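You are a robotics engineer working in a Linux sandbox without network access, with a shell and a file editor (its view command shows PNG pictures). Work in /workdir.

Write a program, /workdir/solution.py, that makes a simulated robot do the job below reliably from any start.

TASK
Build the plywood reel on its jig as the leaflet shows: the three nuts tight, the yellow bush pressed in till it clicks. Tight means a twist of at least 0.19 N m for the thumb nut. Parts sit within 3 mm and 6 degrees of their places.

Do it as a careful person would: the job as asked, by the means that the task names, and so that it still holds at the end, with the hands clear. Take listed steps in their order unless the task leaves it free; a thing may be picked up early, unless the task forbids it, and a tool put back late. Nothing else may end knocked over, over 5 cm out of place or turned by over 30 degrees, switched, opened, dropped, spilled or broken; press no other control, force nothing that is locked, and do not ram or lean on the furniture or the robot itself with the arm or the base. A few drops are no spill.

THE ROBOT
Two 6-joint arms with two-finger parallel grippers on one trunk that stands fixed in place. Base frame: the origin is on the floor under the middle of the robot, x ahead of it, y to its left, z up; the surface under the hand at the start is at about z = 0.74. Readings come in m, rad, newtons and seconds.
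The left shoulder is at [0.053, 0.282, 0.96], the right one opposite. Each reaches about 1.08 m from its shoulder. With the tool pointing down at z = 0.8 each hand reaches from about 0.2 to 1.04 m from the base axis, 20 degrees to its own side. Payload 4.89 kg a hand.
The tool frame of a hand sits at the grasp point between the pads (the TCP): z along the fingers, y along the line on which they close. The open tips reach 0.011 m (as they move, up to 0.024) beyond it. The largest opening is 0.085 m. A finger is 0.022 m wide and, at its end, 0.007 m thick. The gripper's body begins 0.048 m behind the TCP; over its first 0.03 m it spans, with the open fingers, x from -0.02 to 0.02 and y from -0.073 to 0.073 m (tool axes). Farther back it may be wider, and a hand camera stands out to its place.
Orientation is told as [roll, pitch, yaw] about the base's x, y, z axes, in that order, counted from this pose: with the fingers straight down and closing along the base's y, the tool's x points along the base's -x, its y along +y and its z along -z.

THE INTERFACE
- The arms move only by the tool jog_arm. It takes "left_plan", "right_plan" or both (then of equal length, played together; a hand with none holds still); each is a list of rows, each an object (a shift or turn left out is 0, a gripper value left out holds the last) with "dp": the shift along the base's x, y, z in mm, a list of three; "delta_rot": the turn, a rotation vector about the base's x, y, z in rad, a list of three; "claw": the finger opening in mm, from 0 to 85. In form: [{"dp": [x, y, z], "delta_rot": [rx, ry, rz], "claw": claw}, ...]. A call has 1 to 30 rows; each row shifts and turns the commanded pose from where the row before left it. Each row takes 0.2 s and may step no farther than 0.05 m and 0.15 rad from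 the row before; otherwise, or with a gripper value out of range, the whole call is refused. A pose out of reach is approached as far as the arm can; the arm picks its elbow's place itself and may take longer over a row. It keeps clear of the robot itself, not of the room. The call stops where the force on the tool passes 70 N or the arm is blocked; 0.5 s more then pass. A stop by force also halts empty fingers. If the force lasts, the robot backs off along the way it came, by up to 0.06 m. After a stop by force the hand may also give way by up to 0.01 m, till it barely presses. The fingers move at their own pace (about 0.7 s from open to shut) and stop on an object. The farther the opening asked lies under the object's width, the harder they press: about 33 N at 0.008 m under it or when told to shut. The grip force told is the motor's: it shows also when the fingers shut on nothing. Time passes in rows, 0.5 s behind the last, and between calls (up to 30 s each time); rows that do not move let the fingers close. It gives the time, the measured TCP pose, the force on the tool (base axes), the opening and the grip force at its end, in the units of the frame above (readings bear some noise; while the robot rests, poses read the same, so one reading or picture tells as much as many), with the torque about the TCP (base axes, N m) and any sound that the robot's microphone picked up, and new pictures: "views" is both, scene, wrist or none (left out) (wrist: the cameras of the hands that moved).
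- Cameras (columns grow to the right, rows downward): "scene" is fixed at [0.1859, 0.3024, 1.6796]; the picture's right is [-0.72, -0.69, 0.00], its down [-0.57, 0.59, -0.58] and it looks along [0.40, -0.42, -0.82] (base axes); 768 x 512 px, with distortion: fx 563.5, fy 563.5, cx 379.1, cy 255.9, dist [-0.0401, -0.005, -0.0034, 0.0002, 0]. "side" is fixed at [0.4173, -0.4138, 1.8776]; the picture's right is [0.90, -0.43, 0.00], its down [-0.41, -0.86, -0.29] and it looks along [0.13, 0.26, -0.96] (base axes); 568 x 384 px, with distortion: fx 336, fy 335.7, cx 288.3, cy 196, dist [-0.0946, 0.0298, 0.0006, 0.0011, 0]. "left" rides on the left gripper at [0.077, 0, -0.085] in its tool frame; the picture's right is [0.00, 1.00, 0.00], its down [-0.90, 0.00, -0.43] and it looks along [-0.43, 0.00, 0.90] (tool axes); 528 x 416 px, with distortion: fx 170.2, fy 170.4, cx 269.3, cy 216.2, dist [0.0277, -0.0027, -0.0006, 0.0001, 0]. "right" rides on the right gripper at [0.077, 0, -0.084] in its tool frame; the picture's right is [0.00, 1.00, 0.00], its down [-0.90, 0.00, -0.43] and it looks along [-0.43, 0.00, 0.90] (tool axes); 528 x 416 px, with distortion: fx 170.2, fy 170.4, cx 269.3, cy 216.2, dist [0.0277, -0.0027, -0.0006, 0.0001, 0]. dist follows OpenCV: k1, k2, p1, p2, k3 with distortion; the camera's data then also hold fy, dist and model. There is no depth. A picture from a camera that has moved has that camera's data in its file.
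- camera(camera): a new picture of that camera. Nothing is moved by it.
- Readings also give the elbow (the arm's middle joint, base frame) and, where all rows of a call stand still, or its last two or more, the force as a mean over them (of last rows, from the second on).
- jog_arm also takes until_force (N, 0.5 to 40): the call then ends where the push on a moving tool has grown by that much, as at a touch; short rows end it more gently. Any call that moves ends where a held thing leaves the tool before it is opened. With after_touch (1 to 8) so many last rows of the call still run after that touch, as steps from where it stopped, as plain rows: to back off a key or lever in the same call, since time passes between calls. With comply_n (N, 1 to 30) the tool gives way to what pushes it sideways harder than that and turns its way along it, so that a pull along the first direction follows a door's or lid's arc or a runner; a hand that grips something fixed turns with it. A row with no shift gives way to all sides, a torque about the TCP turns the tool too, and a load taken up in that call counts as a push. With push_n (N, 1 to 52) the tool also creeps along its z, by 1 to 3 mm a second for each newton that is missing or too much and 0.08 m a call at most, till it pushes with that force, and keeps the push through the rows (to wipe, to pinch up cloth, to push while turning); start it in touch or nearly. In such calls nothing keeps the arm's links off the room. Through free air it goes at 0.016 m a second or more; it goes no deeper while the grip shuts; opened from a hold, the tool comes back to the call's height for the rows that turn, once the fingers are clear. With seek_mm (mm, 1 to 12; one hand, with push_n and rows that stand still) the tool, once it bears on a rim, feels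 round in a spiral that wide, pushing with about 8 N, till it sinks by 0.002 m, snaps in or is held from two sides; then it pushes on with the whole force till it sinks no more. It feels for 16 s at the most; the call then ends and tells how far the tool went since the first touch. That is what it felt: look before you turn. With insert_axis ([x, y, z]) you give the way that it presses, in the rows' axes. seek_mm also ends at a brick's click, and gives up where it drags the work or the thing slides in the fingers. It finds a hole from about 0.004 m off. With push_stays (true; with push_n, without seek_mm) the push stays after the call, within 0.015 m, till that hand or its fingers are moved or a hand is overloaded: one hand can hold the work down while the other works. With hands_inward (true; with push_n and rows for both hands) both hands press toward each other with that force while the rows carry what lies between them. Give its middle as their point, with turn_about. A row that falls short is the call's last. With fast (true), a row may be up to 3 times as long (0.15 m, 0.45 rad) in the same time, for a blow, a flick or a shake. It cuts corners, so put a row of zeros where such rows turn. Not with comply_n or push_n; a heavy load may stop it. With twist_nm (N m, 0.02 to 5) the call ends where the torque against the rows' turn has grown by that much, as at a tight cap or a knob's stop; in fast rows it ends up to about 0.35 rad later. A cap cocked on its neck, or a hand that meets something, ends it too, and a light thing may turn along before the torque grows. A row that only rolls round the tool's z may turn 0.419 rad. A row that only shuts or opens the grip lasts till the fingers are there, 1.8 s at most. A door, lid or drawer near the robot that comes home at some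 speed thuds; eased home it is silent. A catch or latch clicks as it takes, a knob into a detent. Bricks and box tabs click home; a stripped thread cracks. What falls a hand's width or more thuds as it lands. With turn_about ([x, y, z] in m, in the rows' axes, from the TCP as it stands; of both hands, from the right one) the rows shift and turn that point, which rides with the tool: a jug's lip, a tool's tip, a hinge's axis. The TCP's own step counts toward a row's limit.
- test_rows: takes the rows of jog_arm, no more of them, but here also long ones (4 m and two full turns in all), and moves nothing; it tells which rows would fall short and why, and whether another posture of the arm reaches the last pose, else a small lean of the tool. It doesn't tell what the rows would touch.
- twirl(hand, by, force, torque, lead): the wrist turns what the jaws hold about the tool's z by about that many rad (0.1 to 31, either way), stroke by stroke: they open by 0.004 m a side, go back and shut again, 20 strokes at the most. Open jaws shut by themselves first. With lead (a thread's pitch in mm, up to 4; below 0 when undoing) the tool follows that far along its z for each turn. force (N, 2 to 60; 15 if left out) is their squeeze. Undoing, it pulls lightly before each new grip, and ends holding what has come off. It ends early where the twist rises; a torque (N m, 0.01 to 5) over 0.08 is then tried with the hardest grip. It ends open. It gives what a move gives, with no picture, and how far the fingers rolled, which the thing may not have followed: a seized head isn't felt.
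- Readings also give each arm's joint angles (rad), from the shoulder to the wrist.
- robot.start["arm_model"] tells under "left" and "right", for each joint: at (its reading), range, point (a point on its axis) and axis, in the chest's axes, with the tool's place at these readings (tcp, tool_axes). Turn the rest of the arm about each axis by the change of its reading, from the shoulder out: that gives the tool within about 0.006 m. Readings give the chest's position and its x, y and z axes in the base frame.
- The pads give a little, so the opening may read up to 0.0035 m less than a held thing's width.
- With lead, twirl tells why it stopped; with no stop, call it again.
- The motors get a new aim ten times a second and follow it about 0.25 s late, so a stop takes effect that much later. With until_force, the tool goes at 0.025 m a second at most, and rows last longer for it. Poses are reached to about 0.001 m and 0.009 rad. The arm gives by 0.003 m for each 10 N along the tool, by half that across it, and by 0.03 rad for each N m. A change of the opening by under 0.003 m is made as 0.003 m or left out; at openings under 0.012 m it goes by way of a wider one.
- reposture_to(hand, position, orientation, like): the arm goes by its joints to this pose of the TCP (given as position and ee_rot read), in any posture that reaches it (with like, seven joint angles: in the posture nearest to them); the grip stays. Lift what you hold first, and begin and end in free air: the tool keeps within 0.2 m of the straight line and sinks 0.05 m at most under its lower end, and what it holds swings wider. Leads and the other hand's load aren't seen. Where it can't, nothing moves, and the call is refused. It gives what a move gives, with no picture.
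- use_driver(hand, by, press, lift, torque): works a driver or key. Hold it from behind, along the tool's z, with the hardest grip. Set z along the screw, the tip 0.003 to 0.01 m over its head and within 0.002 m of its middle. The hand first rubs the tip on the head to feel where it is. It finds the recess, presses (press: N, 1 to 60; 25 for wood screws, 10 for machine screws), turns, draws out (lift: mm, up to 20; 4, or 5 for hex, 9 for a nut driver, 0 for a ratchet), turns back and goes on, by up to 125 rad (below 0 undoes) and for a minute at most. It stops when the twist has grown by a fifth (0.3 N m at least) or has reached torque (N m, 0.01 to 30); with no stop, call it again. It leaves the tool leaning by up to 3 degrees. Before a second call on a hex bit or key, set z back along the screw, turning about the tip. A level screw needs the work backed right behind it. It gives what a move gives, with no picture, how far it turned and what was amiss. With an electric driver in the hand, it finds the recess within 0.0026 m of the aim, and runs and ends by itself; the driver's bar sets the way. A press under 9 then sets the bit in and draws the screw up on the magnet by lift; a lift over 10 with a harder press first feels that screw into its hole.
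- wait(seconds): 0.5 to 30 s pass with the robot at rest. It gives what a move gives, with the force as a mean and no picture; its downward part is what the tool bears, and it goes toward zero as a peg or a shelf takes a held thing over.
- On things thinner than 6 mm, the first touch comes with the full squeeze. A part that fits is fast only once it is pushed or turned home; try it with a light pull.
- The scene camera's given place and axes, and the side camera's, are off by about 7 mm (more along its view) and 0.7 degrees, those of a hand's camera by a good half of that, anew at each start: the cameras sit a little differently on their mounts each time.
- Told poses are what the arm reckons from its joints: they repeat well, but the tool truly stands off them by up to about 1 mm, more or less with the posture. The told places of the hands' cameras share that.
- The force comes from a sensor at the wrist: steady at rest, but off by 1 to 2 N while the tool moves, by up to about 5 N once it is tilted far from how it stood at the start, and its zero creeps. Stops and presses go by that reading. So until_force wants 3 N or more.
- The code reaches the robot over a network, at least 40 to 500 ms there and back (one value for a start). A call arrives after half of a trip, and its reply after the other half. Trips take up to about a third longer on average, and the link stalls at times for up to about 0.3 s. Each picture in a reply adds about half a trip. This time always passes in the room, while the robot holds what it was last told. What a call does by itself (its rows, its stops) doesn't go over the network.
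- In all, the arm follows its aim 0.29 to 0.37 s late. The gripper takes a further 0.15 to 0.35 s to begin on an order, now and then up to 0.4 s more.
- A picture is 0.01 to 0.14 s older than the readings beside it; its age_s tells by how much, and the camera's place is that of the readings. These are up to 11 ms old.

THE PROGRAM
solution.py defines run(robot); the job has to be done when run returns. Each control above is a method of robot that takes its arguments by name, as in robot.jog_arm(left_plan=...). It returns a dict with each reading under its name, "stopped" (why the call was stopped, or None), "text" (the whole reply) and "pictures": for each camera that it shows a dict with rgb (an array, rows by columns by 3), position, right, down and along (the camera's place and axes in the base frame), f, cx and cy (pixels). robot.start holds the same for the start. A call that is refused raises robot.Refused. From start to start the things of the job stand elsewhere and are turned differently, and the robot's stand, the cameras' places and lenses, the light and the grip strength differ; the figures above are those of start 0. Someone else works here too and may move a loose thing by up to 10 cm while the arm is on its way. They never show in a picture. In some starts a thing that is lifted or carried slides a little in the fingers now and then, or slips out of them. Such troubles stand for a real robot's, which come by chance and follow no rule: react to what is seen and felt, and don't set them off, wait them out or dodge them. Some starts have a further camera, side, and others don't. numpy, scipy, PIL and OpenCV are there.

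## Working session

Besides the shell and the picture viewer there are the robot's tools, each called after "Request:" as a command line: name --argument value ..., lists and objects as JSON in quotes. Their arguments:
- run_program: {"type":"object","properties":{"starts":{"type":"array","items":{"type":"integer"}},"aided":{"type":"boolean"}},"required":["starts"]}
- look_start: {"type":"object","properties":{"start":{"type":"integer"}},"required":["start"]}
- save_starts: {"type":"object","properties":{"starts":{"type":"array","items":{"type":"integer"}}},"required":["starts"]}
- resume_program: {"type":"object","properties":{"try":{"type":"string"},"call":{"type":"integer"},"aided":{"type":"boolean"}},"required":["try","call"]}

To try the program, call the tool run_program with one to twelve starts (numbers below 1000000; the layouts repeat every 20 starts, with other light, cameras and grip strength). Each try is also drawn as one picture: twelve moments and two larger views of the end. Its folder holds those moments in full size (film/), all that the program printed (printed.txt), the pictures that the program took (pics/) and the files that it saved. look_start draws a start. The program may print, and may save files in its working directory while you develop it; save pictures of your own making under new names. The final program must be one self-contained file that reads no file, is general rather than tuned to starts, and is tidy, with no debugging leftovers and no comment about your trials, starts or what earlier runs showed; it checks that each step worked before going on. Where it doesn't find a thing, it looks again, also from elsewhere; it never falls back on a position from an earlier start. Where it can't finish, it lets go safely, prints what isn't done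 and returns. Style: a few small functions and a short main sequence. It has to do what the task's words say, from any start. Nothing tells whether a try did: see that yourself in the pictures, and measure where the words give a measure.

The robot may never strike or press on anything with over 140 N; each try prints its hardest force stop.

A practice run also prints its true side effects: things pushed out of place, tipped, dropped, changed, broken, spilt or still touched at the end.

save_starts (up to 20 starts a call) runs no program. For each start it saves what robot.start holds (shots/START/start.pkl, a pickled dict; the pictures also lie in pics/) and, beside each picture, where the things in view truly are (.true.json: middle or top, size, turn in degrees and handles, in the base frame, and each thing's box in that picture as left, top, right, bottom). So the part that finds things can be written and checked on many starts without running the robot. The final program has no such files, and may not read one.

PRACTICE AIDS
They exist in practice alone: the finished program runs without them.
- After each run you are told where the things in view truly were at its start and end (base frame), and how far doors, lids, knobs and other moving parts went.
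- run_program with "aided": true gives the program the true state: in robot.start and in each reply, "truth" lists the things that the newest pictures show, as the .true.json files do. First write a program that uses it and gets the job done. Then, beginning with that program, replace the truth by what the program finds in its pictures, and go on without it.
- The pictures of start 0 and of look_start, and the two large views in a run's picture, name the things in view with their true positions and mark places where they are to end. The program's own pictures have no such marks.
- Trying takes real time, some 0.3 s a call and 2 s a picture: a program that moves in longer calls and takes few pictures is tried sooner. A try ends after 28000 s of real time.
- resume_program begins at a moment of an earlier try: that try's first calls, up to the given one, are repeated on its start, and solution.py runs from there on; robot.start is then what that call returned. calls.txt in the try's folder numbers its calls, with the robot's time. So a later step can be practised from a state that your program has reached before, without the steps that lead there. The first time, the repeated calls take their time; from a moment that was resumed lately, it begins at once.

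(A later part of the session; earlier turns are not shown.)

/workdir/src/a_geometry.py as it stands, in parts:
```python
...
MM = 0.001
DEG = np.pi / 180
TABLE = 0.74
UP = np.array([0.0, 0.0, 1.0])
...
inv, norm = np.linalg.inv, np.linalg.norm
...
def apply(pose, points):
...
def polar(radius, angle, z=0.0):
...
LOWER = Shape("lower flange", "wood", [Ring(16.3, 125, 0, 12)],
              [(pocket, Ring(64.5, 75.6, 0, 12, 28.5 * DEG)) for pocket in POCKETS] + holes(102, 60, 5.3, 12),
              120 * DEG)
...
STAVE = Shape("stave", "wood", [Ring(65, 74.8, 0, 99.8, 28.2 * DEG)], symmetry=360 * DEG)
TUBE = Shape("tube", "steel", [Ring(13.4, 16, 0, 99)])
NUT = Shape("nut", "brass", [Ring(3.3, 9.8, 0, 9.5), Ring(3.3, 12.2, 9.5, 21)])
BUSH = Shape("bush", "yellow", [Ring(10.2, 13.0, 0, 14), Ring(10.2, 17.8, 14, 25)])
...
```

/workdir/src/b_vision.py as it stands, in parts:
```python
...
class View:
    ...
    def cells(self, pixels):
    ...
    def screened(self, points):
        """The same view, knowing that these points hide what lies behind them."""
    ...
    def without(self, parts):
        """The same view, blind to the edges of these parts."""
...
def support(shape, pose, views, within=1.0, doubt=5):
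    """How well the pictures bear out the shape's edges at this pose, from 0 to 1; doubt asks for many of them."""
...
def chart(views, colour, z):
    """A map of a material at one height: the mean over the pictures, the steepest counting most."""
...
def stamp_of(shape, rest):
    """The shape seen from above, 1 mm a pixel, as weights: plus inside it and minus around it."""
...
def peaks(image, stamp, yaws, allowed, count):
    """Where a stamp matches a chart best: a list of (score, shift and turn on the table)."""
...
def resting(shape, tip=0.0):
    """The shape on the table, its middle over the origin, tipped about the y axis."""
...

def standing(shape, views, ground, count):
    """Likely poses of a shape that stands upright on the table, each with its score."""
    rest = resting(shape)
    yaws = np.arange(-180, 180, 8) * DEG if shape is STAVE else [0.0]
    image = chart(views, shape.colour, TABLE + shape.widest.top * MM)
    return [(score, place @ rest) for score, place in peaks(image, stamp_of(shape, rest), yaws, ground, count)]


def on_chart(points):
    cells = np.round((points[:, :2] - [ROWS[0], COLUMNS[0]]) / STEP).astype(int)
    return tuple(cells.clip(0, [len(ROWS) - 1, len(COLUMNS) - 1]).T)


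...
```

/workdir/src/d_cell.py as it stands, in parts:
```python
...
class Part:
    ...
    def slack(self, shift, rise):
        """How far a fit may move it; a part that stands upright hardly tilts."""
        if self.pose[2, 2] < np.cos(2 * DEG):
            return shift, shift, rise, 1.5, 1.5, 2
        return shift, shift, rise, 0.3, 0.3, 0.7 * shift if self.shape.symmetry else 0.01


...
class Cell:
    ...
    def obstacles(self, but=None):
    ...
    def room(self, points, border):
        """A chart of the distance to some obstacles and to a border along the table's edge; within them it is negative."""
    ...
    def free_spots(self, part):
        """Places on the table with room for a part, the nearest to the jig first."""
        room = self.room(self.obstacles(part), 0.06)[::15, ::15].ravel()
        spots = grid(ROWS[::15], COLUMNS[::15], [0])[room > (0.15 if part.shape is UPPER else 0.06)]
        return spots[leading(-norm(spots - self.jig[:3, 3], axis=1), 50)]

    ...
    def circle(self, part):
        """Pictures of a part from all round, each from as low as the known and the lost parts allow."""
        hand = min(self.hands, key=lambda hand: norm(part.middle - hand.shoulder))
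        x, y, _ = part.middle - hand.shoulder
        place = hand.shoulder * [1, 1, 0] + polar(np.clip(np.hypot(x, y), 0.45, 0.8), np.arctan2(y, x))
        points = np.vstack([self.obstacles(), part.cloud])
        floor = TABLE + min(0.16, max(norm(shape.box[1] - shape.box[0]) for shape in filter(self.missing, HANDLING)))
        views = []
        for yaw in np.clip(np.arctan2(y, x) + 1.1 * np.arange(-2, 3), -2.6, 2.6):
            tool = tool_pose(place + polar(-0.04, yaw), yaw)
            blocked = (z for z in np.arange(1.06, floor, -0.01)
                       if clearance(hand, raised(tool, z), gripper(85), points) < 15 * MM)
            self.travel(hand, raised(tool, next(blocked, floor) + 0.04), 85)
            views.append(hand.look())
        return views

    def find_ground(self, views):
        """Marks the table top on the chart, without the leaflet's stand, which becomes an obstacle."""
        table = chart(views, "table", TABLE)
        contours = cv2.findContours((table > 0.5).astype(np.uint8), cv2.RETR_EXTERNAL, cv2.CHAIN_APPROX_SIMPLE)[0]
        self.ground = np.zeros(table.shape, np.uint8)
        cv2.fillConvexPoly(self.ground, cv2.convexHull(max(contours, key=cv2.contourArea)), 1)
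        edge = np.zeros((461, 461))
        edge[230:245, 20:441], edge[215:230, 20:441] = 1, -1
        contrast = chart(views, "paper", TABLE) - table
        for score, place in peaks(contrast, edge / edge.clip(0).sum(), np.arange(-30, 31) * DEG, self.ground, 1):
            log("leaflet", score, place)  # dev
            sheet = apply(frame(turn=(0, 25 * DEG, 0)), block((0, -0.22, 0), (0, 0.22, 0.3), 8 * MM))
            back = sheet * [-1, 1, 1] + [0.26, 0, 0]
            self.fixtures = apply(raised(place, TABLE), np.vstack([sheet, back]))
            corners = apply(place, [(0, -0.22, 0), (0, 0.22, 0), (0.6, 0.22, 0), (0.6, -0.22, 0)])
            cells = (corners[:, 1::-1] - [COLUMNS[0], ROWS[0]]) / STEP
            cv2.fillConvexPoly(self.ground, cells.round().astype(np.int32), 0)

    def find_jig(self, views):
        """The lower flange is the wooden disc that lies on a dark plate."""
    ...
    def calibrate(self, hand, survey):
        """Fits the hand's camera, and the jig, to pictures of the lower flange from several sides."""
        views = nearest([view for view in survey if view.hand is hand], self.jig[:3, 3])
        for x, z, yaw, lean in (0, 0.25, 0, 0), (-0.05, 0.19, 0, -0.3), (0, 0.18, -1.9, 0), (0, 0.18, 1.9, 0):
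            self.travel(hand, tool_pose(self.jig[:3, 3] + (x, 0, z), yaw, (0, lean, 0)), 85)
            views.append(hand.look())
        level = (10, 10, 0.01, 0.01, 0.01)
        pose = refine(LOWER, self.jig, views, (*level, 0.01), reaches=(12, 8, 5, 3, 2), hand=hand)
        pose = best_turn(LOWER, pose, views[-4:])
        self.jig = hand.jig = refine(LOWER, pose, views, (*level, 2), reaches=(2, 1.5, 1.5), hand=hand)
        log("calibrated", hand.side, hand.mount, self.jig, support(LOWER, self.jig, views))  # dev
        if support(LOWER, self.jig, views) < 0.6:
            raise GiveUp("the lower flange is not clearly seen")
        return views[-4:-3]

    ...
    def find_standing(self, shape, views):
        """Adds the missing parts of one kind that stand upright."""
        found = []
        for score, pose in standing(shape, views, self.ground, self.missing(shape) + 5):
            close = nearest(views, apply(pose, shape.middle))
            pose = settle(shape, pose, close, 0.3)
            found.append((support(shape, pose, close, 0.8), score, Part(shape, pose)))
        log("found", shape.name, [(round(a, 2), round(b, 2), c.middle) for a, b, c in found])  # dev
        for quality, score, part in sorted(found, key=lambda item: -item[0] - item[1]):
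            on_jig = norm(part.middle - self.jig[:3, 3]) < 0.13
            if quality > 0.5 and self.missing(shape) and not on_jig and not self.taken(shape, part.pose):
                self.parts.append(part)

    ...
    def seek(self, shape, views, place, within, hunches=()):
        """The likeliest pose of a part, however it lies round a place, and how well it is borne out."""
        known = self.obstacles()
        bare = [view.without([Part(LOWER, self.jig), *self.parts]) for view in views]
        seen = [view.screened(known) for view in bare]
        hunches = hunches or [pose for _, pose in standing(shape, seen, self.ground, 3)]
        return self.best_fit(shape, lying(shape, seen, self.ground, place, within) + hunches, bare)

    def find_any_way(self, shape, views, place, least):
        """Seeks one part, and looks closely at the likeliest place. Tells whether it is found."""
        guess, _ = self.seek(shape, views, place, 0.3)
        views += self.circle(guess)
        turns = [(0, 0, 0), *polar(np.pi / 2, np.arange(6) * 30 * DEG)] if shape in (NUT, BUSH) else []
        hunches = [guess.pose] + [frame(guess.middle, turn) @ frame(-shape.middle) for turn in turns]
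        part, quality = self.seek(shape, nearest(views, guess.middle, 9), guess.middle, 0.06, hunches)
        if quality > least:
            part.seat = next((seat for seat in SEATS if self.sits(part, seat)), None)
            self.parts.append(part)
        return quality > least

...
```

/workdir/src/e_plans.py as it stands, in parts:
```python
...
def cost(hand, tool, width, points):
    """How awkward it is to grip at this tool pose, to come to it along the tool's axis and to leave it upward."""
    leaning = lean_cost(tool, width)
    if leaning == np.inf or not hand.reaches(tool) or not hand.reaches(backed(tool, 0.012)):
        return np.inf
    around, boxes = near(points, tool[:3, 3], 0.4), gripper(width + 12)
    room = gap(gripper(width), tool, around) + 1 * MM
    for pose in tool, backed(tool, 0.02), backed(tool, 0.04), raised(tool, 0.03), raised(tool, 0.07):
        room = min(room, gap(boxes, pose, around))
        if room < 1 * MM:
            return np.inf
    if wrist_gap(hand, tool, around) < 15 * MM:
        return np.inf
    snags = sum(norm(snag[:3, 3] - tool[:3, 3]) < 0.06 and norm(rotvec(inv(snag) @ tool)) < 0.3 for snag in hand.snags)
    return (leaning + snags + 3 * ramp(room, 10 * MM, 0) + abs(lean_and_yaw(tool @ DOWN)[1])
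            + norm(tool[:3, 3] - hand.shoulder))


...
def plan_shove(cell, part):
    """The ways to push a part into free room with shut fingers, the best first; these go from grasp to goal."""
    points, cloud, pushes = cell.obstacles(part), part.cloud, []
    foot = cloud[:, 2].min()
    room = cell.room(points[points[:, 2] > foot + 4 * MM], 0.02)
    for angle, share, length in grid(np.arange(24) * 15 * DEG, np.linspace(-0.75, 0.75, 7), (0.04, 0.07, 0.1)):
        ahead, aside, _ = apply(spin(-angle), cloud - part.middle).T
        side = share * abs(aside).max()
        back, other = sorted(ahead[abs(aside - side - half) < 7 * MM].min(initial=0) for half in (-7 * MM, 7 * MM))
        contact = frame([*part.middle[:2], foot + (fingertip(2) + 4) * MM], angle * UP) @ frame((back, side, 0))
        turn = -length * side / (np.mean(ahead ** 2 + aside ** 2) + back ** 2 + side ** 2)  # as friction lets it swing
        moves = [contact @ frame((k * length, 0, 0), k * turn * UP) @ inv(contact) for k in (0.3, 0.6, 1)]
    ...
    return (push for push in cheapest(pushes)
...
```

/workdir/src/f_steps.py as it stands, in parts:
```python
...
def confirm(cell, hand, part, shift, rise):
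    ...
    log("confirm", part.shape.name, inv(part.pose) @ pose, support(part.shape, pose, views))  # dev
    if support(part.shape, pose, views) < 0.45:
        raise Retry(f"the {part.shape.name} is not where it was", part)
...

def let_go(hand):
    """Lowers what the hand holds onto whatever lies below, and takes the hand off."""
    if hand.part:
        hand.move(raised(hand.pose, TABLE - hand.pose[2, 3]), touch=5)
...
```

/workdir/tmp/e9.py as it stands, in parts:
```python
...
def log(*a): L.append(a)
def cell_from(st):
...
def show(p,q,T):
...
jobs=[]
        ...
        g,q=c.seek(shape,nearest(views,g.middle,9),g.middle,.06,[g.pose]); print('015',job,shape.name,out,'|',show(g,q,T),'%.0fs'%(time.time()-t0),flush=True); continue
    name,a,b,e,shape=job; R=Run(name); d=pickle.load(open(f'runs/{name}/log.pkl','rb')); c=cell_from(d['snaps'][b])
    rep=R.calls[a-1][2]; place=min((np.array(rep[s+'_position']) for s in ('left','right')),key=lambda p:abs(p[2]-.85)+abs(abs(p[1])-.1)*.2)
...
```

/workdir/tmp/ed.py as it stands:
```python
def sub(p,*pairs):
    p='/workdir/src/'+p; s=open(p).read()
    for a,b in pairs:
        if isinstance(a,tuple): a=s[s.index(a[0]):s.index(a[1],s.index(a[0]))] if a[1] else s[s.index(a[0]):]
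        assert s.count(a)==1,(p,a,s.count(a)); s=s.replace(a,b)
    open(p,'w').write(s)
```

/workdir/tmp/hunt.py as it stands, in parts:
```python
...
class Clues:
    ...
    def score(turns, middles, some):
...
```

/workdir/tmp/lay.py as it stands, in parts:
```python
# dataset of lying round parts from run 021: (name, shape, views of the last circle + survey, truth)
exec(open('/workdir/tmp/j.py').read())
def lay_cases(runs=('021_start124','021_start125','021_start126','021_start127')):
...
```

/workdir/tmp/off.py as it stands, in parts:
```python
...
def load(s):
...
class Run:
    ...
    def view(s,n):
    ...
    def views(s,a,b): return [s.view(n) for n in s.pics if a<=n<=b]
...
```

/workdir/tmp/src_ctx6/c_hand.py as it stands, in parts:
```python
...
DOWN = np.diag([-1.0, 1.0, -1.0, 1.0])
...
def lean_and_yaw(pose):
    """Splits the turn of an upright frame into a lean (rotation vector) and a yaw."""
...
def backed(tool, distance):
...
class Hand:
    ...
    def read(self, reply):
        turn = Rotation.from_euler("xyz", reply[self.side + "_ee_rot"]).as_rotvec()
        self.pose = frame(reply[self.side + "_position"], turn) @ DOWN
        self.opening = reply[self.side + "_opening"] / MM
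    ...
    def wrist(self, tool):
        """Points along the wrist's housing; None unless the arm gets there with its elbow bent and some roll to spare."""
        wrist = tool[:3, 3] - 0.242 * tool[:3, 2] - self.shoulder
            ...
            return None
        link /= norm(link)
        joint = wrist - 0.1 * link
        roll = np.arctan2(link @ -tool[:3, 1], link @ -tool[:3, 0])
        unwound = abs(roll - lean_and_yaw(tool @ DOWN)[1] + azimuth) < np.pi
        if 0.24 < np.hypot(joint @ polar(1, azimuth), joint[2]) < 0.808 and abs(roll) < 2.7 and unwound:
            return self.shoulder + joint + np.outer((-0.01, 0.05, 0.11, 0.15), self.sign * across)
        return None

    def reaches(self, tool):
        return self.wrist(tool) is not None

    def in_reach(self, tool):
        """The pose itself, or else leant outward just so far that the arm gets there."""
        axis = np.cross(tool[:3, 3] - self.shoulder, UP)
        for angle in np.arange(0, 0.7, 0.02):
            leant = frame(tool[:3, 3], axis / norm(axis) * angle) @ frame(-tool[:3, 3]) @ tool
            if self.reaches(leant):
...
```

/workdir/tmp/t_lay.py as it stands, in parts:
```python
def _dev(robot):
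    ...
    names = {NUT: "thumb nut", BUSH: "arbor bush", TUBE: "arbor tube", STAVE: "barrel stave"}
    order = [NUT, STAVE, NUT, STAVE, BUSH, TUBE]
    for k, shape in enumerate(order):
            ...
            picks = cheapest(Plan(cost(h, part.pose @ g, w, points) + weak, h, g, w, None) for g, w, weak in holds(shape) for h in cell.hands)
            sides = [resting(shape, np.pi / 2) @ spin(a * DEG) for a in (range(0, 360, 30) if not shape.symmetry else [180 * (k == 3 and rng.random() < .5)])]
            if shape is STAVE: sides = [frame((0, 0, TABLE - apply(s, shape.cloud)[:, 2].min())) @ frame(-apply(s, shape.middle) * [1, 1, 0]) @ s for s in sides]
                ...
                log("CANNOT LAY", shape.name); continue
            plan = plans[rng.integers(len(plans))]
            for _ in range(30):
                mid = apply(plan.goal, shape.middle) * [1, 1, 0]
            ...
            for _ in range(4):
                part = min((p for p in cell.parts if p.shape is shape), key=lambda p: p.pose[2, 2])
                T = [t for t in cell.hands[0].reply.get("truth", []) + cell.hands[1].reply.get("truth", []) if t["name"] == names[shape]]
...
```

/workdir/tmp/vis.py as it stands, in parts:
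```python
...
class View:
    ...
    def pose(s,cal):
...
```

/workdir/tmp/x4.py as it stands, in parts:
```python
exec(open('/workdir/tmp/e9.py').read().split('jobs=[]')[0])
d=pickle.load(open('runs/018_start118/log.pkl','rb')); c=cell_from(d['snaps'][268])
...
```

```bash
cd /workdir; cat > tmp/x3.py <<'E'
exec(open('tmp/ed.py').read())
sub('b_vision.py',(('def standing(','def on_chart'),'''def on_table(shape, views, ground, count, tip=0.0):
    """Likely poses of a shape that stands on the table, or lies tipped on it, each with its score."""
    rest = resting(shape, tip)
    yaws = np.arange(-180, 180, 8) * DEG if shape is STAVE or tip else [0.0]
    image = chart(views, shape.colour, TABLE + (shape.widest.outer if tip else shape.widest.top) * MM)
    return [(score, place @ rest) for score, place in peaks(image, stamp_of(shape, rest), yaws, ground, count)]


'''))
sub('d_cell.py',('for score, pose in standing(shape','for score, pose in on_table(shape'),
('''        hunches = hunches or [pose for _, pose in standing(shape, seen, self.ground, 3)]
''','''        tips = [0.0] if shape.symmetry else [0.0, np.pi / 2]
        hunches = hunches or [pose for tip in tips for _, pose in on_table(shape, seen, self.ground, 3, tip)]
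'''),
('np.arange(6) * 30 * DEG)] if shape in','np.arange(12) * 30 * DEG)] if shape in'),
('np.clip(np.hypot(x, y), 0.45, 0.8)','np.clip(np.hypot(x, y), 0.45, 0.95)'),
('''        if self.pose[2, 2] < np.cos(2 * DEG):
            return shift, shift, rise, 1.5, 1.5, 2
''','''        if self.pose[2, 2] < np.cos(2 * DEG):
            return shift, shift, rise, *[max(1.5, 1.5 * MM / norm(self.shape.box[1] - self.shape.middle) / DEG)] * 3
'''))
sub('c_hand.py',(('''        link /= norm(link)
''','''            return self.shoulder + joint'''),'''        link /= norm(link)
        joint, outward = wrist - 0.1 * link, polar(1, azimuth)
        span = np.hypot(joint @ outward, joint[2])
        if not 0.24 < span < 0.808:
            return None
        forearm = np.arctan2(joint @ outward, joint[2]) + np.arccos((span ** 2 - 0.027) / (0.784 * span))
        roll = np.arctan2(link @ -tool[:3, 1], link @ -tool[:3, 0])
        unwound = abs(roll - lean_and_yaw(tool @ DOWN)[1] + azimuth) < np.pi
        if forearm + np.arctan2(link[2], link @ outward) < 4.6 and abs(roll) < 2.7 and unwound:
'''),
('''unless the arm gets there with its elbow bent and some roll to spare."""''','''unless the arm gets there with some way to spare in its joints."""'''),
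('''        """The pose itself, or else leant outward just so far that the arm gets there."""
        axis = np.cross(tool[:3, 3] - self.shoulder, UP)
        for angle in np.arange(0, 0.7, 0.02):
''','''        """The pose itself or, if it is too far off, leant outward just so much that the arm gets there."""
        axis = np.cross(tool[:3, 3] - self.shoulder, UP)
        for angle in np.arange(0, 0.9, 0.02) if norm(backed(tool, 0.242)[:3, 3] - self.shoulder) > 0.6 else ():
'''))
sub('e_plans.py',('''    if leaning == np.inf or not hand.reaches(tool) or not hand.reaches(backed(tool, 0.012)):
''','''    if leaning == np.inf or not all(map(hand.reaches, (tool, backed(tool, 0.012), hand.in_reach(backed(tool, 0.06))))):
'''))
sub('f_steps.py',('''    if support(part.shape, pose, views) < 0.45:''','''    if support(part.shape, pose, views) < (0.45 if pose[2, 2] > 0.9 else 0.33):'''),
('''    else:
        let_go(hand)
''','''    else:
        with suppress(Retry):
            let_go(hand)
'''))
E
python3 tmp/x3.py; grep -n "standing(" src/*.py tmp/e9.py tmp/ev.py; cat > tmp/e10.py <<'E'
exec(open('/workdir/tmp/e9.py').read().split('jobs=[]')[0]); exec(open('/workdir/tmp/lay.py').read().split('\n',2)[2].replace("exec(open('/workdir/tmp/j.py').read())",''))
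C=lay_cases(); seen={}; jobs=[]
for c in C:
    key=(c[0],c[4].name,tuple(np.round(c[5]['centre'],2))); seen[key]=seen.get(key,0)+1
    if seen[key]<=2: jobs.append(c)
def azerr(p,t):
    az=np.degrees(np.arctan2(p[1,2],p[0,2])); return 'az-yaw %4.0f tilt %3.0f'%((az-t['yaw']+180)%360-180,np.degrees(np.arccos(p[2,2])))
for name,R,a,b,shape,t in jobs[int(sys.argv[1])::2]:
    t0=time.time(); d=pickle.load(open(f'runs/{name}/log.pkl','rb')); c=cell_from(d['snaps'][a])
    c.parts=[p for p in c.parts if norm(p.middle-t['centre'])>.02]
    sv=[R.view(n) for n in R.pics if n<=a and R.calls[n-1][2][list(R.calls[n-1][2]['pictures'])[0]+'_position'][2]>1.04][-10:]
    g,q=c.seek(shape,sv,np.array(t['centre'])+[-.1,.05,0],.3); out=show(g,q,[t])
    c.circle=lambda part: R.views(a+1,b); c.seek0=c.seek; res=[]
    def sk(*aa):
        r=(g,q) if not res else c.seek0(*aa); res.append(r); return r
    c.seek=sk; c.find_any_way(shape,sv,None,.6); g,q=res[-1]
    print(name,a,shape.name,out,'|',show(g,q,[t]),azerr(g.pose,t),'%.0fs'%(time.time()-t0),flush=True)
E
timeout 570 sh tmp/both.sh tmp/e10.py
```

```text
src/d_cell.py:219:    def find_standing(self, shape, views):
src/d_cell.py:313:                self.find_standing(shape, views)
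021_start124 1103 tube err  481mm   0deg q 0.43 | err  413mm   1deg q 0.54 az-yaw -129 tilt  89 54s
021_start124 131 nut err    5mm  15deg q 0.70 | err    7mm  41deg q 0.73 az-yaw -100 tilt 131 40s
021_start124 403 nut err    1mm   4deg q 0.69 | err    1mm   3deg q 0.74 az-yaw  -90 tilt  93 38s
021_start124 443 nut err    1mm   4deg q 0.70 | err    1mm   3deg q 0.73 az-yaw  -90 tilt  93 42s
021_start124 93 nut err   10mm  42deg q 0.81 | err    9mm  42deg q 0.80 az-yaw -103 tilt 132 41s
021_start125 106 nut err    5mm  11deg q 0.68 | err    1mm   2deg q 0.69 az-yaw  -92 tilt  88 35s
021_start125 145 nut err    5mm  21deg q 0.67 | err    3mm  16deg q 0.57 az-yaw  104 tilt 106 39s
021_start125 364 nut err    5mm  84deg q 0.52 | err    1mm   2deg q 0.68 az-yaw   89 tilt  88 38s
021_start125 438 nut err    3mm   6deg q 0.60 | err    1mm   2deg q 0.65 az-yaw   89 tilt  88 42s
021_start125 778 bush err    1mm   5deg q 0.70 | err    1mm   3deg q 0.82 az-yaw   89 tilt  93 39s
021_start125 817 bush err    0mm   3deg q 0.71 | err    1mm   3deg q 0.80 az-yaw   89 tilt  93 44s
021_start126 129 nut err    6mm   0deg q 0.71 | err    2mm   0deg q 0.66 az-yaw   89 tilt  90 37s
021_start126 166 nut err    3mm   6deg q 0.65 | err    2mm   0deg q 0.61 az-yaw   87 tilt  90 37s
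021_start126 704 bush err    6mm  19deg q 0.66 | err    6mm  24deg q 0.56 az-yaw  -99 tilt 114 38s
021_start126 741 bush err    2mm   6deg q 0.75 | err    2mm   0deg q 0.75 az-yaw   91 tilt  90 41s
021_start126 845 tube err    1mm   1deg q 0.63 | err    2mm   1deg q 0.64 az-yaw   90 tilt  89 47s
021_start126 882 tube err    1mm   1deg q 0.59 | err    1mm   1deg q 0.63 az-yaw   90 tilt  89 54s
021_start127 126 nut err    4mm  75deg q 0.54 | err    0mm   3deg q 0.67 az-yaw  -91 tilt  93 35s
021_start127 626 nut err    2mm   1deg q 0.67 | err    1mm   1deg q 0.75 az-yaw  -91 tilt  91 35s
021_start127 663 nut err    2mm   1deg q 0.67 | err    1mm   0deg q 0.73 az-yaw  -90 tilt  90 40s
021_start127 89 nut err    4mm  81deg q 0.60 | err    1mm   1deg q 0.72 az-yaw  -92 tilt  89 33s
```

```bash
cd /workdir; cat > tmp/x1.py <<'E'
exec(open('/workdir/tmp/e9.py').read().split('jobs=[]')[0])
name='021_start124'; a=1103; R=Run(name); d=pickle.load(open(f'runs/{name}/log.pkl','rb')); c=cell_from(d['snaps'][a])
sv=[R.view(n) for n in R.pics if n<=a and R.calls[n-1][2][list(R.calls[n-1][2]['pictures'])[0]+'_position'][2]>1.04][-10:]
bare = [view.without([Part(LOWER, c.jig), *c.parts]) for view in sv]; seen=[v.screened(c.obstacles()) for v in bare]
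for s,p in on_table(TUBE,seen,c.ground,8,np.pi/2): print('%.2f'%s,apply(p,TUBE.middle)*1000,p[:3,2])
im=chart(seen,'steel',TABLE+.016); tb=chart(seen,'table',TABLE+.016)
A=np.hstack([np.dstack([im/2,im/2,im/2*(.6+.4*c.ground)]),np.dstack([tb]*3)])[::-1]*255
cv2.imwrite('tmp/m.png',cv2.resize(A.astype(np.uint8),None,fx=1.4,fy=1.4))
E
python3 tmp/x1.py
```

```text
0.70 [880. -64. 756.] [-0.31 -0.95  0.  ]
0.69 [886. -43. 756.] [-0.31 -0.95  0.  ]
0.69 [874. -85. 756.] [0.24 0.97 0.  ]
0.69 [952. 188. 756.] [-0.31 -0.95  0.  ]
0.69 [1003.  410.  756.] [ 0.37 -0.93  0.  ]
0.68 [958. 209. 756.] [0.24 0.97 0.  ]
0.68 [961. 221. 756.] [0.24 0.97 0.  ]
0.66 [964. 230. 756.] [0.24 0.97 0.  ]
```

View /workdir/tmp/m.png

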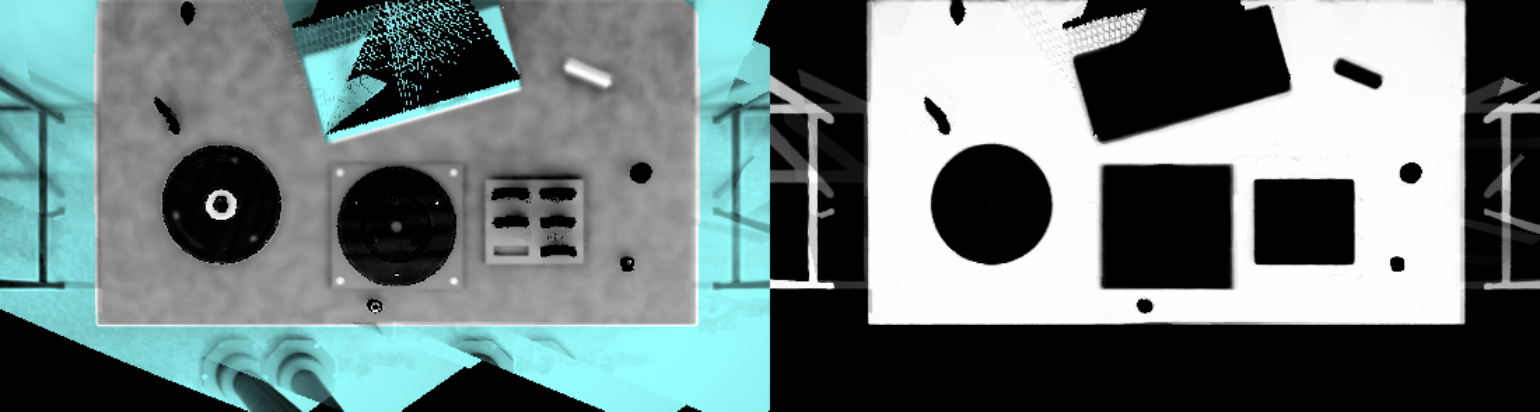

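```bash
cd /workdir; cat > tmp/x3.py <<'E'
exec(open('tmp/ed.py').read())
sub('d_cell.py',('''            cv2.fillConvexPoly(self.ground, cells.round().astype(np.int32), 0)
''','''            cv2.fillConvexPoly(self.ground, cells.round().astype(np.int32), 0)
        self.ground = cv2.erode(self.ground, np.ones((7, 7)))
'''),
('self.room(self.obstacles(part), 0.06)','self.room(self.obstacles(part), 0.05)'))
sub('e_plans.py',('foot + 4 * MM], 0.02)','foot + 4 * MM], 0.01)'))
s=open('tmp/t_lay.py').read()
s=s.replace('''            plan = plans[rng.integers(len(plans))]
''','''            plans = [p for p in plans if norm(apply(p.goal, shape.middle)[:2] - p.hand.shoulder[:2]) < 0.98] or plans
            plan = plans[rng.integers(len(plans))]
''').replace('order = [NUT, STAVE, NUT, STAVE, BUSH, TUBE]','order = [NUT, BUSH, NUT, STAVE, TUBE]').replace("for p in cell.parts if p.shape is shape), key=lambda p: p.pose[2, 2])","for p in cell.parts if p.shape is shape), key=lambda p: p.pose[2, 2], default=None)\n                if part is None:\n                    log('NOT FOUND'); print('not found', shape.name); break").replace('(k == 3 and rng.random() < .5)','(rng.random() < .4)')
open('tmp/t_lay.py','w').write(s)
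E
python3 tmp/x3.py; sed -i 's/c.ground,8,np.pi/cv2.erode(c.ground,np.ones((7,7))),8,np.pi/' tmp/x1.py; python3 tmp/x1.py; python3 build.py tmp/t_lay.py
```

```text
0.69 [1003.  410.  756.] [ 0.37 -0.93  0.  ]
0.51 [ 706. -385.  756.] [ 0.37 -0.93  0.  ]
0.49 [ 712. -361.  756.] [0.62 0.79 0.  ]
0.48 [ 730. -358.  756.] [-0.99 -0.14  0.  ]
0.37 [727. 293. 756.] [-1. -0.  0.]
0.34 [643. 293. 756.] [-1. -0.  0.]
0.31 [976. 278. 756.] [0.1  0.99 0.  ]
0.31 [727. 386. 756.] [-1. -0.  0.]
1556 lines
```

Request:
run_program --starts '[128,129,130,131]' --aided true

```text
start 128: the program ran to its end; ended at 1828 s after 580 calls; force stops 0; side effects: none; picture: runs/022_start128/film.png
truly, at the start (base frame, m): barrel stave middle [0.673, 0.295, 0.796], turned 0.0 degrees; barrel stave middle [0.673, 0.195, 0.796], turned 0.0 degrees; barrel stave middle [0.735, 0.295, 0.796], turned 0.0 degrees; barrel stave middle [0.735, 0.195, 0.796], turned 0.0 degrees; barrel stave middle [0.797, 0.295, 0.796], turned 0.0 degrees; barrel stave middle [0.797, 0.195, 0.796], turned 0.0 degrees; arbor tube middle [0.707, 0.378, 0.79], turned -51.0 degrees; upper reel flange middle [0.753, -0.367, 0.759], turned -64.0 degrees; thumb nut middle [0.552, -0.186, 0.75], turned 129.0 degrees; thumb nut middle [0.55, -0.273, 0.75], turned 44.0 degrees; thumb nut middle [0.557, -0.141, 0.75], turned -88.0 degrees; arbor bush middle [0.64, 0.113, 0.752], turned 118.0 degrees; lower reel flange middle [0.725, -0.05, 0.818], turned -90.0 degrees
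truly, at the end (base frame, m): barrel stave middle [0.673, 0.295, 0.796], turned 0.0 degrees; barrel stave middle [0.673, 0.195, 0.796], turned 0.0 degrees; barrel stave middle [0.735, 0.295, 0.796], turned 0.0 degrees; barrel stave middle [0.735, 0.195, 0.796], turned 0.0 degrees; barrel stave middle [0.797, 0.295, 0.796], turned 0.0 degrees; barrel stave middle [0.797, 0.195, 0.796], turned 0.0 degrees; arbor tube middle [0.731, 0.455, 0.79], turned -21.0 degrees; upper reel flange middle [0.753, -0.367, 0.759], turned -64.0 degrees; thumb nut middle [0.552, -0.186, 0.75], turned 129.0 degrees; thumb nut middle [0.639, 0.454, 0.75], turned -170.0 degrees; thumb nut middle [0.557, -0.141, 0.75], turned -88.0 degrees; arbor bush middle [0.64, -0.535, 0.752], turned -99.0 degrees
outer stave the stave is not where it was
RETRY tube the tube is not where it was
retries 2 real 2167 s

start 129: the program ran to its end; ended at 1445 s after 436 calls; force stops 0; side effects: none; picture: runs/022_start129/film.png
truly, at the start (base frame, m): barrel stave middle [0.623, 0.195, 0.796], turned 0.0 degrees; barrel stave middle [0.623, 0.095, 0.796], turned 0.0 degrees; barrel stave middle [0.685, 0.195, 0.796], turned 0.0 degrees; barrel stave middle [0.685, 0.095, 0.796], turned 0.0 degrees; barrel stave middle [0.747, 0.195, 0.796], turned 0.0 degrees; barrel stave middle [0.747, 0.095, 0.796], turned 0.0 degrees; arbor tube middle [0.503, -0.079, 0.79], turned 90.0 degrees; upper reel flange middle [0.714, -0.425, 0.759], turned 94.0 degrees; thumb nut middle [0.485, -0.291, 0.75], turned 113.0 degrees; thumb nut middle [0.53, -0.529, 0.75], turned -20.0 degrees; thumb nut middle [0.506, -0.419, 0.75], turned -118.0 degrees; arbor bush middle [0.806,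 0.207, 0.752], turned 130.0 degrees; lower reel flange middle [0.675, -0.15, 0.818], turned -90.0 degrees
truly, at the end (base frame, m): barrel stave middle [0.623, 0.195, 0.796], turned 0.0 degrees; barrel stave middle [0.623, 0.095, 0.796], turned 0.0 degrees; barrel stave middle [0.685, 0.195, 0.796], turned 0.0 degrees; barrel stave middle [0.685, 0.095, 0.796], turned 0.0 degrees; barrel stave middle [0.747, 0.195, 0.796], turned 0.0 degrees; barrel stave middle [0.747, 0.095, 0.796], turned 0.0 degrees; arbor tube middle [0.775, -0.624, 0.79], turned -38.0 degrees; upper reel flange middle [0.714, -0.425, 0.759], turned 94.0 degrees; thumb nut middle [0.485, -0.291, 0.75], turned 113.0 degrees; thumb nut middle [0.685, -0.625, 0.75], turned 41.0 degrees; thumb nut middle [0.594, -0.625, 0.75], turned -123.0 degrees; arbor bush middle [0.806, 0.207, 0.752], turned 130.0 degrees
outer bush the left arm did not get where it was sent
retries 1 real 1644 s

start 130: the program ran to its end; ended at 2125 s after 643 calls; force stops 0; side effects: none; picture: runs/022_start130/film.png
truly, at the start (base frame, m): barrel stave middle [0.673, 0.295, 0.796], turned 0.0 degrees; barrel stave middle [0.673, 0.195, 0.796], turned 0.0 degrees; barrel stave middle [0.735, 0.295, 0.796], turned 0.0 degrees; barrel stave middle [0.735, 0.195, 0.796], turned 0.0 degrees; barrel stave middle [0.797, 0.295, 0.796], turned 0.0 degrees; barrel stave middle [0.797, 0.195, 0.796], turned 0.0 degrees; arbor tube middle [0.583, 0.393, 0.79], turned 91.0 degrees; upper reel flange middle [0.793, -0.389, 0.759], turned -163.0 degrees; thumb nut middle [0.559, -0.296, 0.75], turned -105.0 degrees; thumb nut middle [0.555, -0.447, 0.75], turned 57.0 degrees; thumb nut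 middle [0.566, -0.186, 0.75], turned -116.0 degrees; arbor bush middle [0.559, 0.125, 0.752], turned -141.0 degrees; lower reel flange middle [0.725, -0.05, 0.818], turned -90.0 degrees
truly, at the end (base frame, m): barrel stave middle [0.673, 0.295, 0.796], turned 0.0 degrees; barrel stave middle [0.692, 0.194, 0.795], turned 0.0 degrees; barrel stave middle [0.735, 0.295, 0.796], turned 0.0 degrees; barrel stave middle [0.735, 0.195, 0.796], turned 0.0 degrees; barrel stave middle [0.797, 0.295, 0.796], turned 0.0 degrees; barrel stave middle [0.797, 0.195, 0.796], turned 0.0 degrees; arbor tube middle [0.639, 0.454, 0.79], turned 97.0 degrees; upper reel flange middle [0.793, -0.389, 0.759], turned -163.0 degrees; thumb nut middle [1.001, -0.398, 0.753], turned -165.0 degrees; thumb nut middle [0.555, -0.447, 0.75], turned 57.0 degrees; thumb nut middle [0.64, -0.581, 0.75], turned -124.0 degrees; arbor bush middle [0.641, -0.266, 0.752], turned 65.0 degrees
RETRY nut stuck
RETRY nut stuck
RETRY nut stuck
RETRY nut stuck
outer stave the stave is not in the fingers as it should be
retries 5 real 2286 s

start 131: the program ran to its end; ended at 2021 s after 638 calls; force stops 0; side effects: none; picture: runs/022_start131/film.png
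truly, at the start (base frame, m): barrel stave middle [0.573, 0.195, 0.796], turned 0.0 degrees; barrel stave middle [0.573, 0.095, 0.796], turned 0.0 degrees; barrel stave middle [0.635, 0.195, 0.796], turned 0.0 degrees; barrel stave middle [0.635, 0.095, 0.796], turned 0.0 degrees; barrel stave middle [0.697, 0.195, 0.796], turned 0.0 degrees; barrel stave middle [0.697, 0.095, 0.796], turned 0.0 degrees; arbor tube middle [0.495, 0.036, 0.79], turned -40.0 degrees; upper reel flange middle [0.687, -0.45, 0.759], turned 164.0 degrees; thumb nut middle [0.45, -0.536, 0.75], turned 66.0 degrees; thumb nut middle [0.456, -0.183, 0.75], turned 52.0 degrees; thumb nut middle [0.462, -0.324, 0.75], turned -55.0 degrees; arbor bush middle [0.453, -0.083, 0.752], turned 2.0 degrees; lower reel flange middle [0.625, -0.15, 0.818], turned -90.0 degrees
truly, at the end (base frame, m): barrel stave middle [0.573, 0.195, 0.796], turned 0.0 degrees; barrel stave middle [0.573, 0.095, 0.796], turned 0.0 degrees; barrel stave middle [0.635, 0.195, 0.796], turned 0.0 degrees; barrel stave middle [0.635, 0.095, 0.796], turned 0.0 degrees; barrel stave middle [0.697, 0.195, 0.796], turned 0.0 degrees; barrel stave middle [0.697, 0.095, 0.796], turned 0.0 degrees; arbor tube middle [0.551, -0.579, 0.79], turned 135.0 degrees; upper reel flange middle [0.687, -0.45, 0.759], turned 165.0 degrees; thumb nut middle [0.672, -0.591, 0.75], turned -23.0 degrees; thumb nut middle [0.64, 0.365, 0.75], turned 52.0 degrees; thumb nut middle [0.462, -0.324, 0.75], turned -55.0 degrees; arbor bush middle [0.549, 0.365, 0.752], turned 172.0 degrees; lower reel flange middle [0.625, -0.15, 0.818], turned -90.0 degrees
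outer stave the stave is not where it was
retries 1 real 2830 s
```

```bash
cd /workdir; for s in 128 129 130 131; do echo == $s; grep -E "LAY|STATE|RETRY|plan_move|shove|lay fault|short" runs/022_start$s/log.txt | cut -c1-125; done; for s in 128 129 130 131; do grep -B5 -E "RETRY (outer|the)" runs/022_start$s/log.txt | cut -c1-220; done
```

```text
== 128
#50 t113 LAY nut <739.4 450.3 752.2|2.7 -93.0 -44.1>
#105 t270 STATE nut [0.727 0.456 0.751] 90.42 ((0.73 0.46 0.75) 90) 0
#105 t270 plan_move nut [0.727 0.456 0.751] 28 18
#120 t329 STATE nut [0.552 -0.186 0.750] 0.09 ((0.55 -0.19 0.75) 0) 0
#120 t329 LAY bush <1007.0 -524.7 757.8|85.0 78.8 -113.0>
#189 t566 STATE bush [1.002 -0.538 0.757] 91.30 ((1.00 -0.54 0.76) 90) 0
#189 t566 plan_move bush [1.002 -0.538 0.757] 65 31
#204 t623 STATE bush [0.640 -0.535 0.752] 0.02 ((0.64 -0.54 0.75) 0) 0
#204 t623 LAY nut <638.2 444.7 752.2|-76.4 -64.4 -76.4>
#260 t776 STATE nut [0.641 0.456 0.752] 91.32 ((0.64 0.46 0.75) 90) 0
#260 t776 plan_move nut [0.641 0.456 0.752] 58 19
#275 t832 STATE nut [0.552 -0.186 0.750] 0.09 ((0.55 -0.19 0.75) 0) 0
#275 t832 LAY stave <924.1 362.1 814.8|-81.2 60.7 81.2>
#282 t872 RETRY outer the stave is not where it was
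#320 t972 LAY tube <974.9 455.3 756.0|67.9 -60.9 28.4>
#446 t1385 STATE tube [0.953 0.411 0.755] 89.47 ((0.95 0.41 0.76) 90) 0
#446 t1385 plan_move tube [0.953 0.411 0.755] 126 17
#453 t1431 RETRY the tube is not where it was
#565 t1771 STATE tube [0.953 0.410 0.755] 89.55 ((0.95 0.41 0.76) 90) 0
#565 t1771 plan_move tube [0.953 0.410 0.755] 120 16
#580 t1828 STATE tube [0.730 0.455 0.788] 0.14 ((0.73 0.46 0.79) 0) 0
== 129
#50 t128 LAY nut <961.0 -588.6 752.2|-43.1 -82.3 -43.1>
#141 t426 STATE nut [0.952 -0.578 0.752] 93.32 ((0.95 -0.58 0.75) 90) 0
#141 t426 plan_move nut [0.952 -0.578 0.752] 39 41
#156 t488 STATE nut [0.485 -0.291 0.750] 0.09 ((0.48 -0.29 0.75) 0) 0
#156 t488 LAY bush <824.8 353.4 757.8|-32.0 -94.2 -74.8>
#159 t517 short <-5.8 -14.4 3.2|-4.8 5.9 -2.1> 1.42 (left hand out of reach, approached as far as the arm can: row 26 (row 26
#160 t518 short <-2.2 -7.0 3.1|-5.8 6.5 1.4> 1.59 (left hand out of reach, approached as far as the arm can: row 2 (row 2: jo
#160 t518 RETRY outer the left arm did not get where it was sent
#161 t520 short <0.2 0.1 13.5|-2.2 2.9 1.4> 0.71 (left hand out of reach, approached as far as the arm can: row 2 (row 2: joi
#162 t521 short <-0.5 -0.8 13.8|-2.1 2.7 1.4> 0.85 (left hand out of reach, approached as far as the arm can: row 1 (row 1: j
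#186 t573 LAY nut <961.6 -408.2 752.2|-58.9 -68.6 -16.6>
#279 t872 STATE nut [0.955 -0.398 0.752] 92.74 ((0.95 -0.40 0.75) 90) 0
#279 t872 plan_move nut [0.955 -0.398 0.752] 39 40
#294 t935 STATE nut [0.485 -0.291 0.750] 0.09 ((0.48 -0.29 0.75) 0) 0
#294 t935 CANNOT LAY stave
#294 t935 LAY tube <955.4 -470.4 756.0|114.4 23.7 -114.4>
#421 t1381 STATE tube [0.911 -0.491 0.754] 89.84 ((0.91 -0.49 0.76) 90) 0
#421 t1381 plan_move tube [0.911 -0.491 0.754] 137 43
#436 t1444 STATE tube [0.775 -0.626 0.789] 0.18 ((0.78 -0.62 0.79) 0) 0
== 130
#100 t255 LAY nut <871.3 -571.6 752.2|41.6 -82.8 41.6>
#204 t616 STATE nut [0.866 -0.582 0.752] 90.68 ((0.87 -0.58 0.75) 90) 0
#204 t616 plan_move nut [0.866 -0.582 0.752] 66 28
#219 t675 STATE nut [0.638 -0.580 0.750] 0.05 ((0.64 -0.58 0.75) 0) 0
#219 t675 LAY bush <960.6 -568.8 757.8|88.2 54.7 -88.2>
#271 t847 STATE bush [0.951 -0.573 0.756] 70.05 ((0.95 -0.57 0.76) 70) 0
#271 t847 plan_move bush [0.951 -0.573 0.756] 91 27
#286 t908 STATE bush [0.640 -0.265 0.752] 0.00 ((0.64 -0.27 0.75) 0) 0
#286 t908 LAY nut <1002.8 -410.1 752.2|-57.6 -76.0 -57.6>
#339 t1069 STATE nut [1.001 -0.398 0.751] 93.11 ((1.00 -0.40 0.75) 90) 0
#339 t1069 plan_move nut [1.001 -0.398 0.751] 0 0
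#339 t1069 RETRY stuck
#377 t1201 STATE nut [1.000 -0.398 0.751] 93.40 ((1.00 -0.40 0.75) 90) 0
#377 t1201 plan_move nut [1.000 -0.398 0.751] 0 0
#377 t1201 RETRY stuck
#415 t1328 STATE nut [1.000 -0.398 0.751] 92.28 ((1.00 -0.40 0.75) 90) 0
#415 t1328 plan_move nut [1.000 -0.398 0.751] 0 0
#415 t1328 RETRY stuck
#453 t1465 STATE nut [1.000 -0.398 0.751] 93.22 ((1.00 -0.40 0.75) 90) 0
#453 t1465 plan_move nut [1.000 -0.398 0.751] 0 0
#453 t1465 RETRY stuck
#491 t1597 LAY stave <777.5 481.2 814.8|24.8 87.5 -24.8>
#500 t1650 RETRY outer the stave is not in the fingers as it should be
#539 t1761 LAY tube <938.8 324.7 756.0|-42.5 -82.5 -42.5>
#628 t2060 STATE tube [0.910 0.366 0.755] 89.57 ((0.91 0.37 0.76) 90) 0
#628 t2060 plan_move tube [0.910 0.366 0.755] 186 21
#643 t2125 STATE tube [0.639 0.455 0.789] 0.14 ((0.64 0.45 0.79) 0) 0
== 131
#100 t250 LAY nut <680.2 -589.3 752.2|-88.9 -54.1 -88.9>
#115 t308 lay fault the nut is not where it was
#256 t780 STATE nut [0.673 -0.592 0.748] 2.20 ((0.67 -0.59 0.75) 0) 0
#256 t780 LAY bush <825.4 218.7 757.8|-76.6 82.7 107.7>
#402 t1270 STATE bush [0.820 0.228 0.757] 87.03 ((0.82 0.23 0.76) 85) 0
#402 t1270 plan_move bush [0.820 0.228 0.757] 127 35
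#419 t1334 STATE bush [0.549 0.365 0.752] 0.03 ((0.55 0.36 0.75) 0) 0
#419 t1334 LAY nut <863.2 309.7 752.2|-61.8 73.7 61.8>
#509 t1598 STATE nut [0.865 0.320 0.752] 92.05 ((0.86 0.32 0.75) 90) 0
#509 t1598 plan_move nut [0.865 0.320 0.752] 75 31
#524 t1649 STATE nut [0.673 -0.592 0.748] 2.20 ((0.67 -0.59 0.75) 0) 0
#524 t1649 LAY stave <610.2 -577.5 814.8|82.1 60.0 -82.1>
#529 t1690 RETRY outer the stave is not where it was
#569 t1794 LAY tube <930.2 -579.8 756.0|86.6 56.2 -86.6>
#623 t1963 STATE tube [0.911 -0.626 0.755] 89.88 ((0.91 -0.62 0.76) 90) 0
#623 t1963 plan_move tube [0.911 -0.626 0.755] 215 36
#638 t2021 STATE tube [0.551 -0.580 0.789] 0.22 ((0.55 -0.58 0.79) 0) 0
#275 t832 STATE nut [0.552 -0.186 0.750] 0.09 ((0.55 -0.19 0.75) 0) 0
#275 t832 LAY stave <924.1 362.1 814.8|-81.2 60.7 81.2>
#275 t832 pick left stave 9.99 70.70 <724.7 194.8 842.7|0.0 -45.6 -0.4> <896.5 455.7 759.1|-41.5 31.0 100.2>
#279 t868 confirm stave <-0.1 -0.6 0.7|-0.1 -0.0 0.9> 0.76
#282 t872 confirm stave <0.4 -0.1 -0.2|-0.0 0.0 0.0> 0.43
#282 t872 RETRY outer the stave is not where it was
--
#446 t1385 STATE tube [0.953 0.411 0.755] 89.47 ((0.95 0.41 0.76) 90) 0
#446 t1385 plan_move tube [0.953 0.411 0.755] 126 17
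#446 t1385 pick left tube 8.38 32 <934.4 368.3 770.3|30.2 19.7 -110.7> <714.4 455.0 835.6|0.0 -60.0 0.0>
#450 t1427 confirm tube <-0.1 -1.9 0.2|-0.3 -0.2 0.0> 0.45
#453 t1431 confirm tube <-0.2 -0.2 -0.2|-0.2 0.0 0.0> 0.31
#453 t1431 RETRY the tube is not where it was
#156 t488 STATE nut [0.485 -0.291 0.750] 0.09 ((0.48 -0.29 0.75) 0) 0
#156 t488 LAY bush <824.8 353.4 757.8|-32.0 -94.2 -74.8>
#156 t488 pick left bush 13.68 35.50 <811.7 211.3 769.1|-39.1 -10.4 -145.7> <813.5 380.6 765.1|-58.0 38.8 100.5>
#159 t517 short <-5.8 -14.4 3.2|-4.8 5.9 -2.1> 1.42 (left hand out of reach, approached as far as the arm can: row 26 (row 26: joint 3 at its end (1 is at the shoulder); short by 0.006 m and 0.035 rad))
#160 t518 short <-2.2 -7.0 3.1|-5.8 6.5 1.4> 1.59 (left hand out of reach, approached as far as the arm can: row 2 (row 2: joint 3 at its end (1 is at the shoulder); short by 0.004 m and 0.052 rad))
#160 t518 RETRY outer the left arm did not get where it was sent
#491 t1597 LAY stave <777.5 481.2 814.8|24.8 87.5 -24.8>
#491 t1597 pick left stave 7.74 70.70 <662.8 196.3 809.4|-0.0 -60.2 0.0> <835.9 445.2 759.7|8.3 29.2 -30.9>
#496 t1642 confirm stave <-7.1 -1.6 -1.0|0.0 0.0 -0.5> 0.47
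#499 t1647 confirm stave <-1.3 2.2 0.4|0.0 -0.0 -0.7> 0.46
#500 t1650 gripped stave left 0.00 <-0.2 -1.2 0.9|-0.7 0.3 -0.6> 3.19
#500 t1650 RETRY outer the stave is not in the fingers as it should be
#524 t1649 confirm nut <0.3 0.1 -0.1|0.0 0.0 -0.0> 0.81
#524 t1649 STATE nut [0.673 -0.592 0.748] 2.20 ((0.67 -0.59 0.75) 0) 0
#524 t1649 LAY stave <610.2 -577.5 814.8|82.1 60.0 -82.1>
#524 t1649 pick right stave 10.87 70.70 <563.5 195.4 819.0|-0.1 -30.2 0.1> <586.3 -652.1 758.1|55.7 40.7 -96.5>
#529 t1690 confirm stave <0.2 0.5 0.8|0.0 -0.0 -0.9> 0.44
#529 t1690 RETRY outer the stave is not where it was
```

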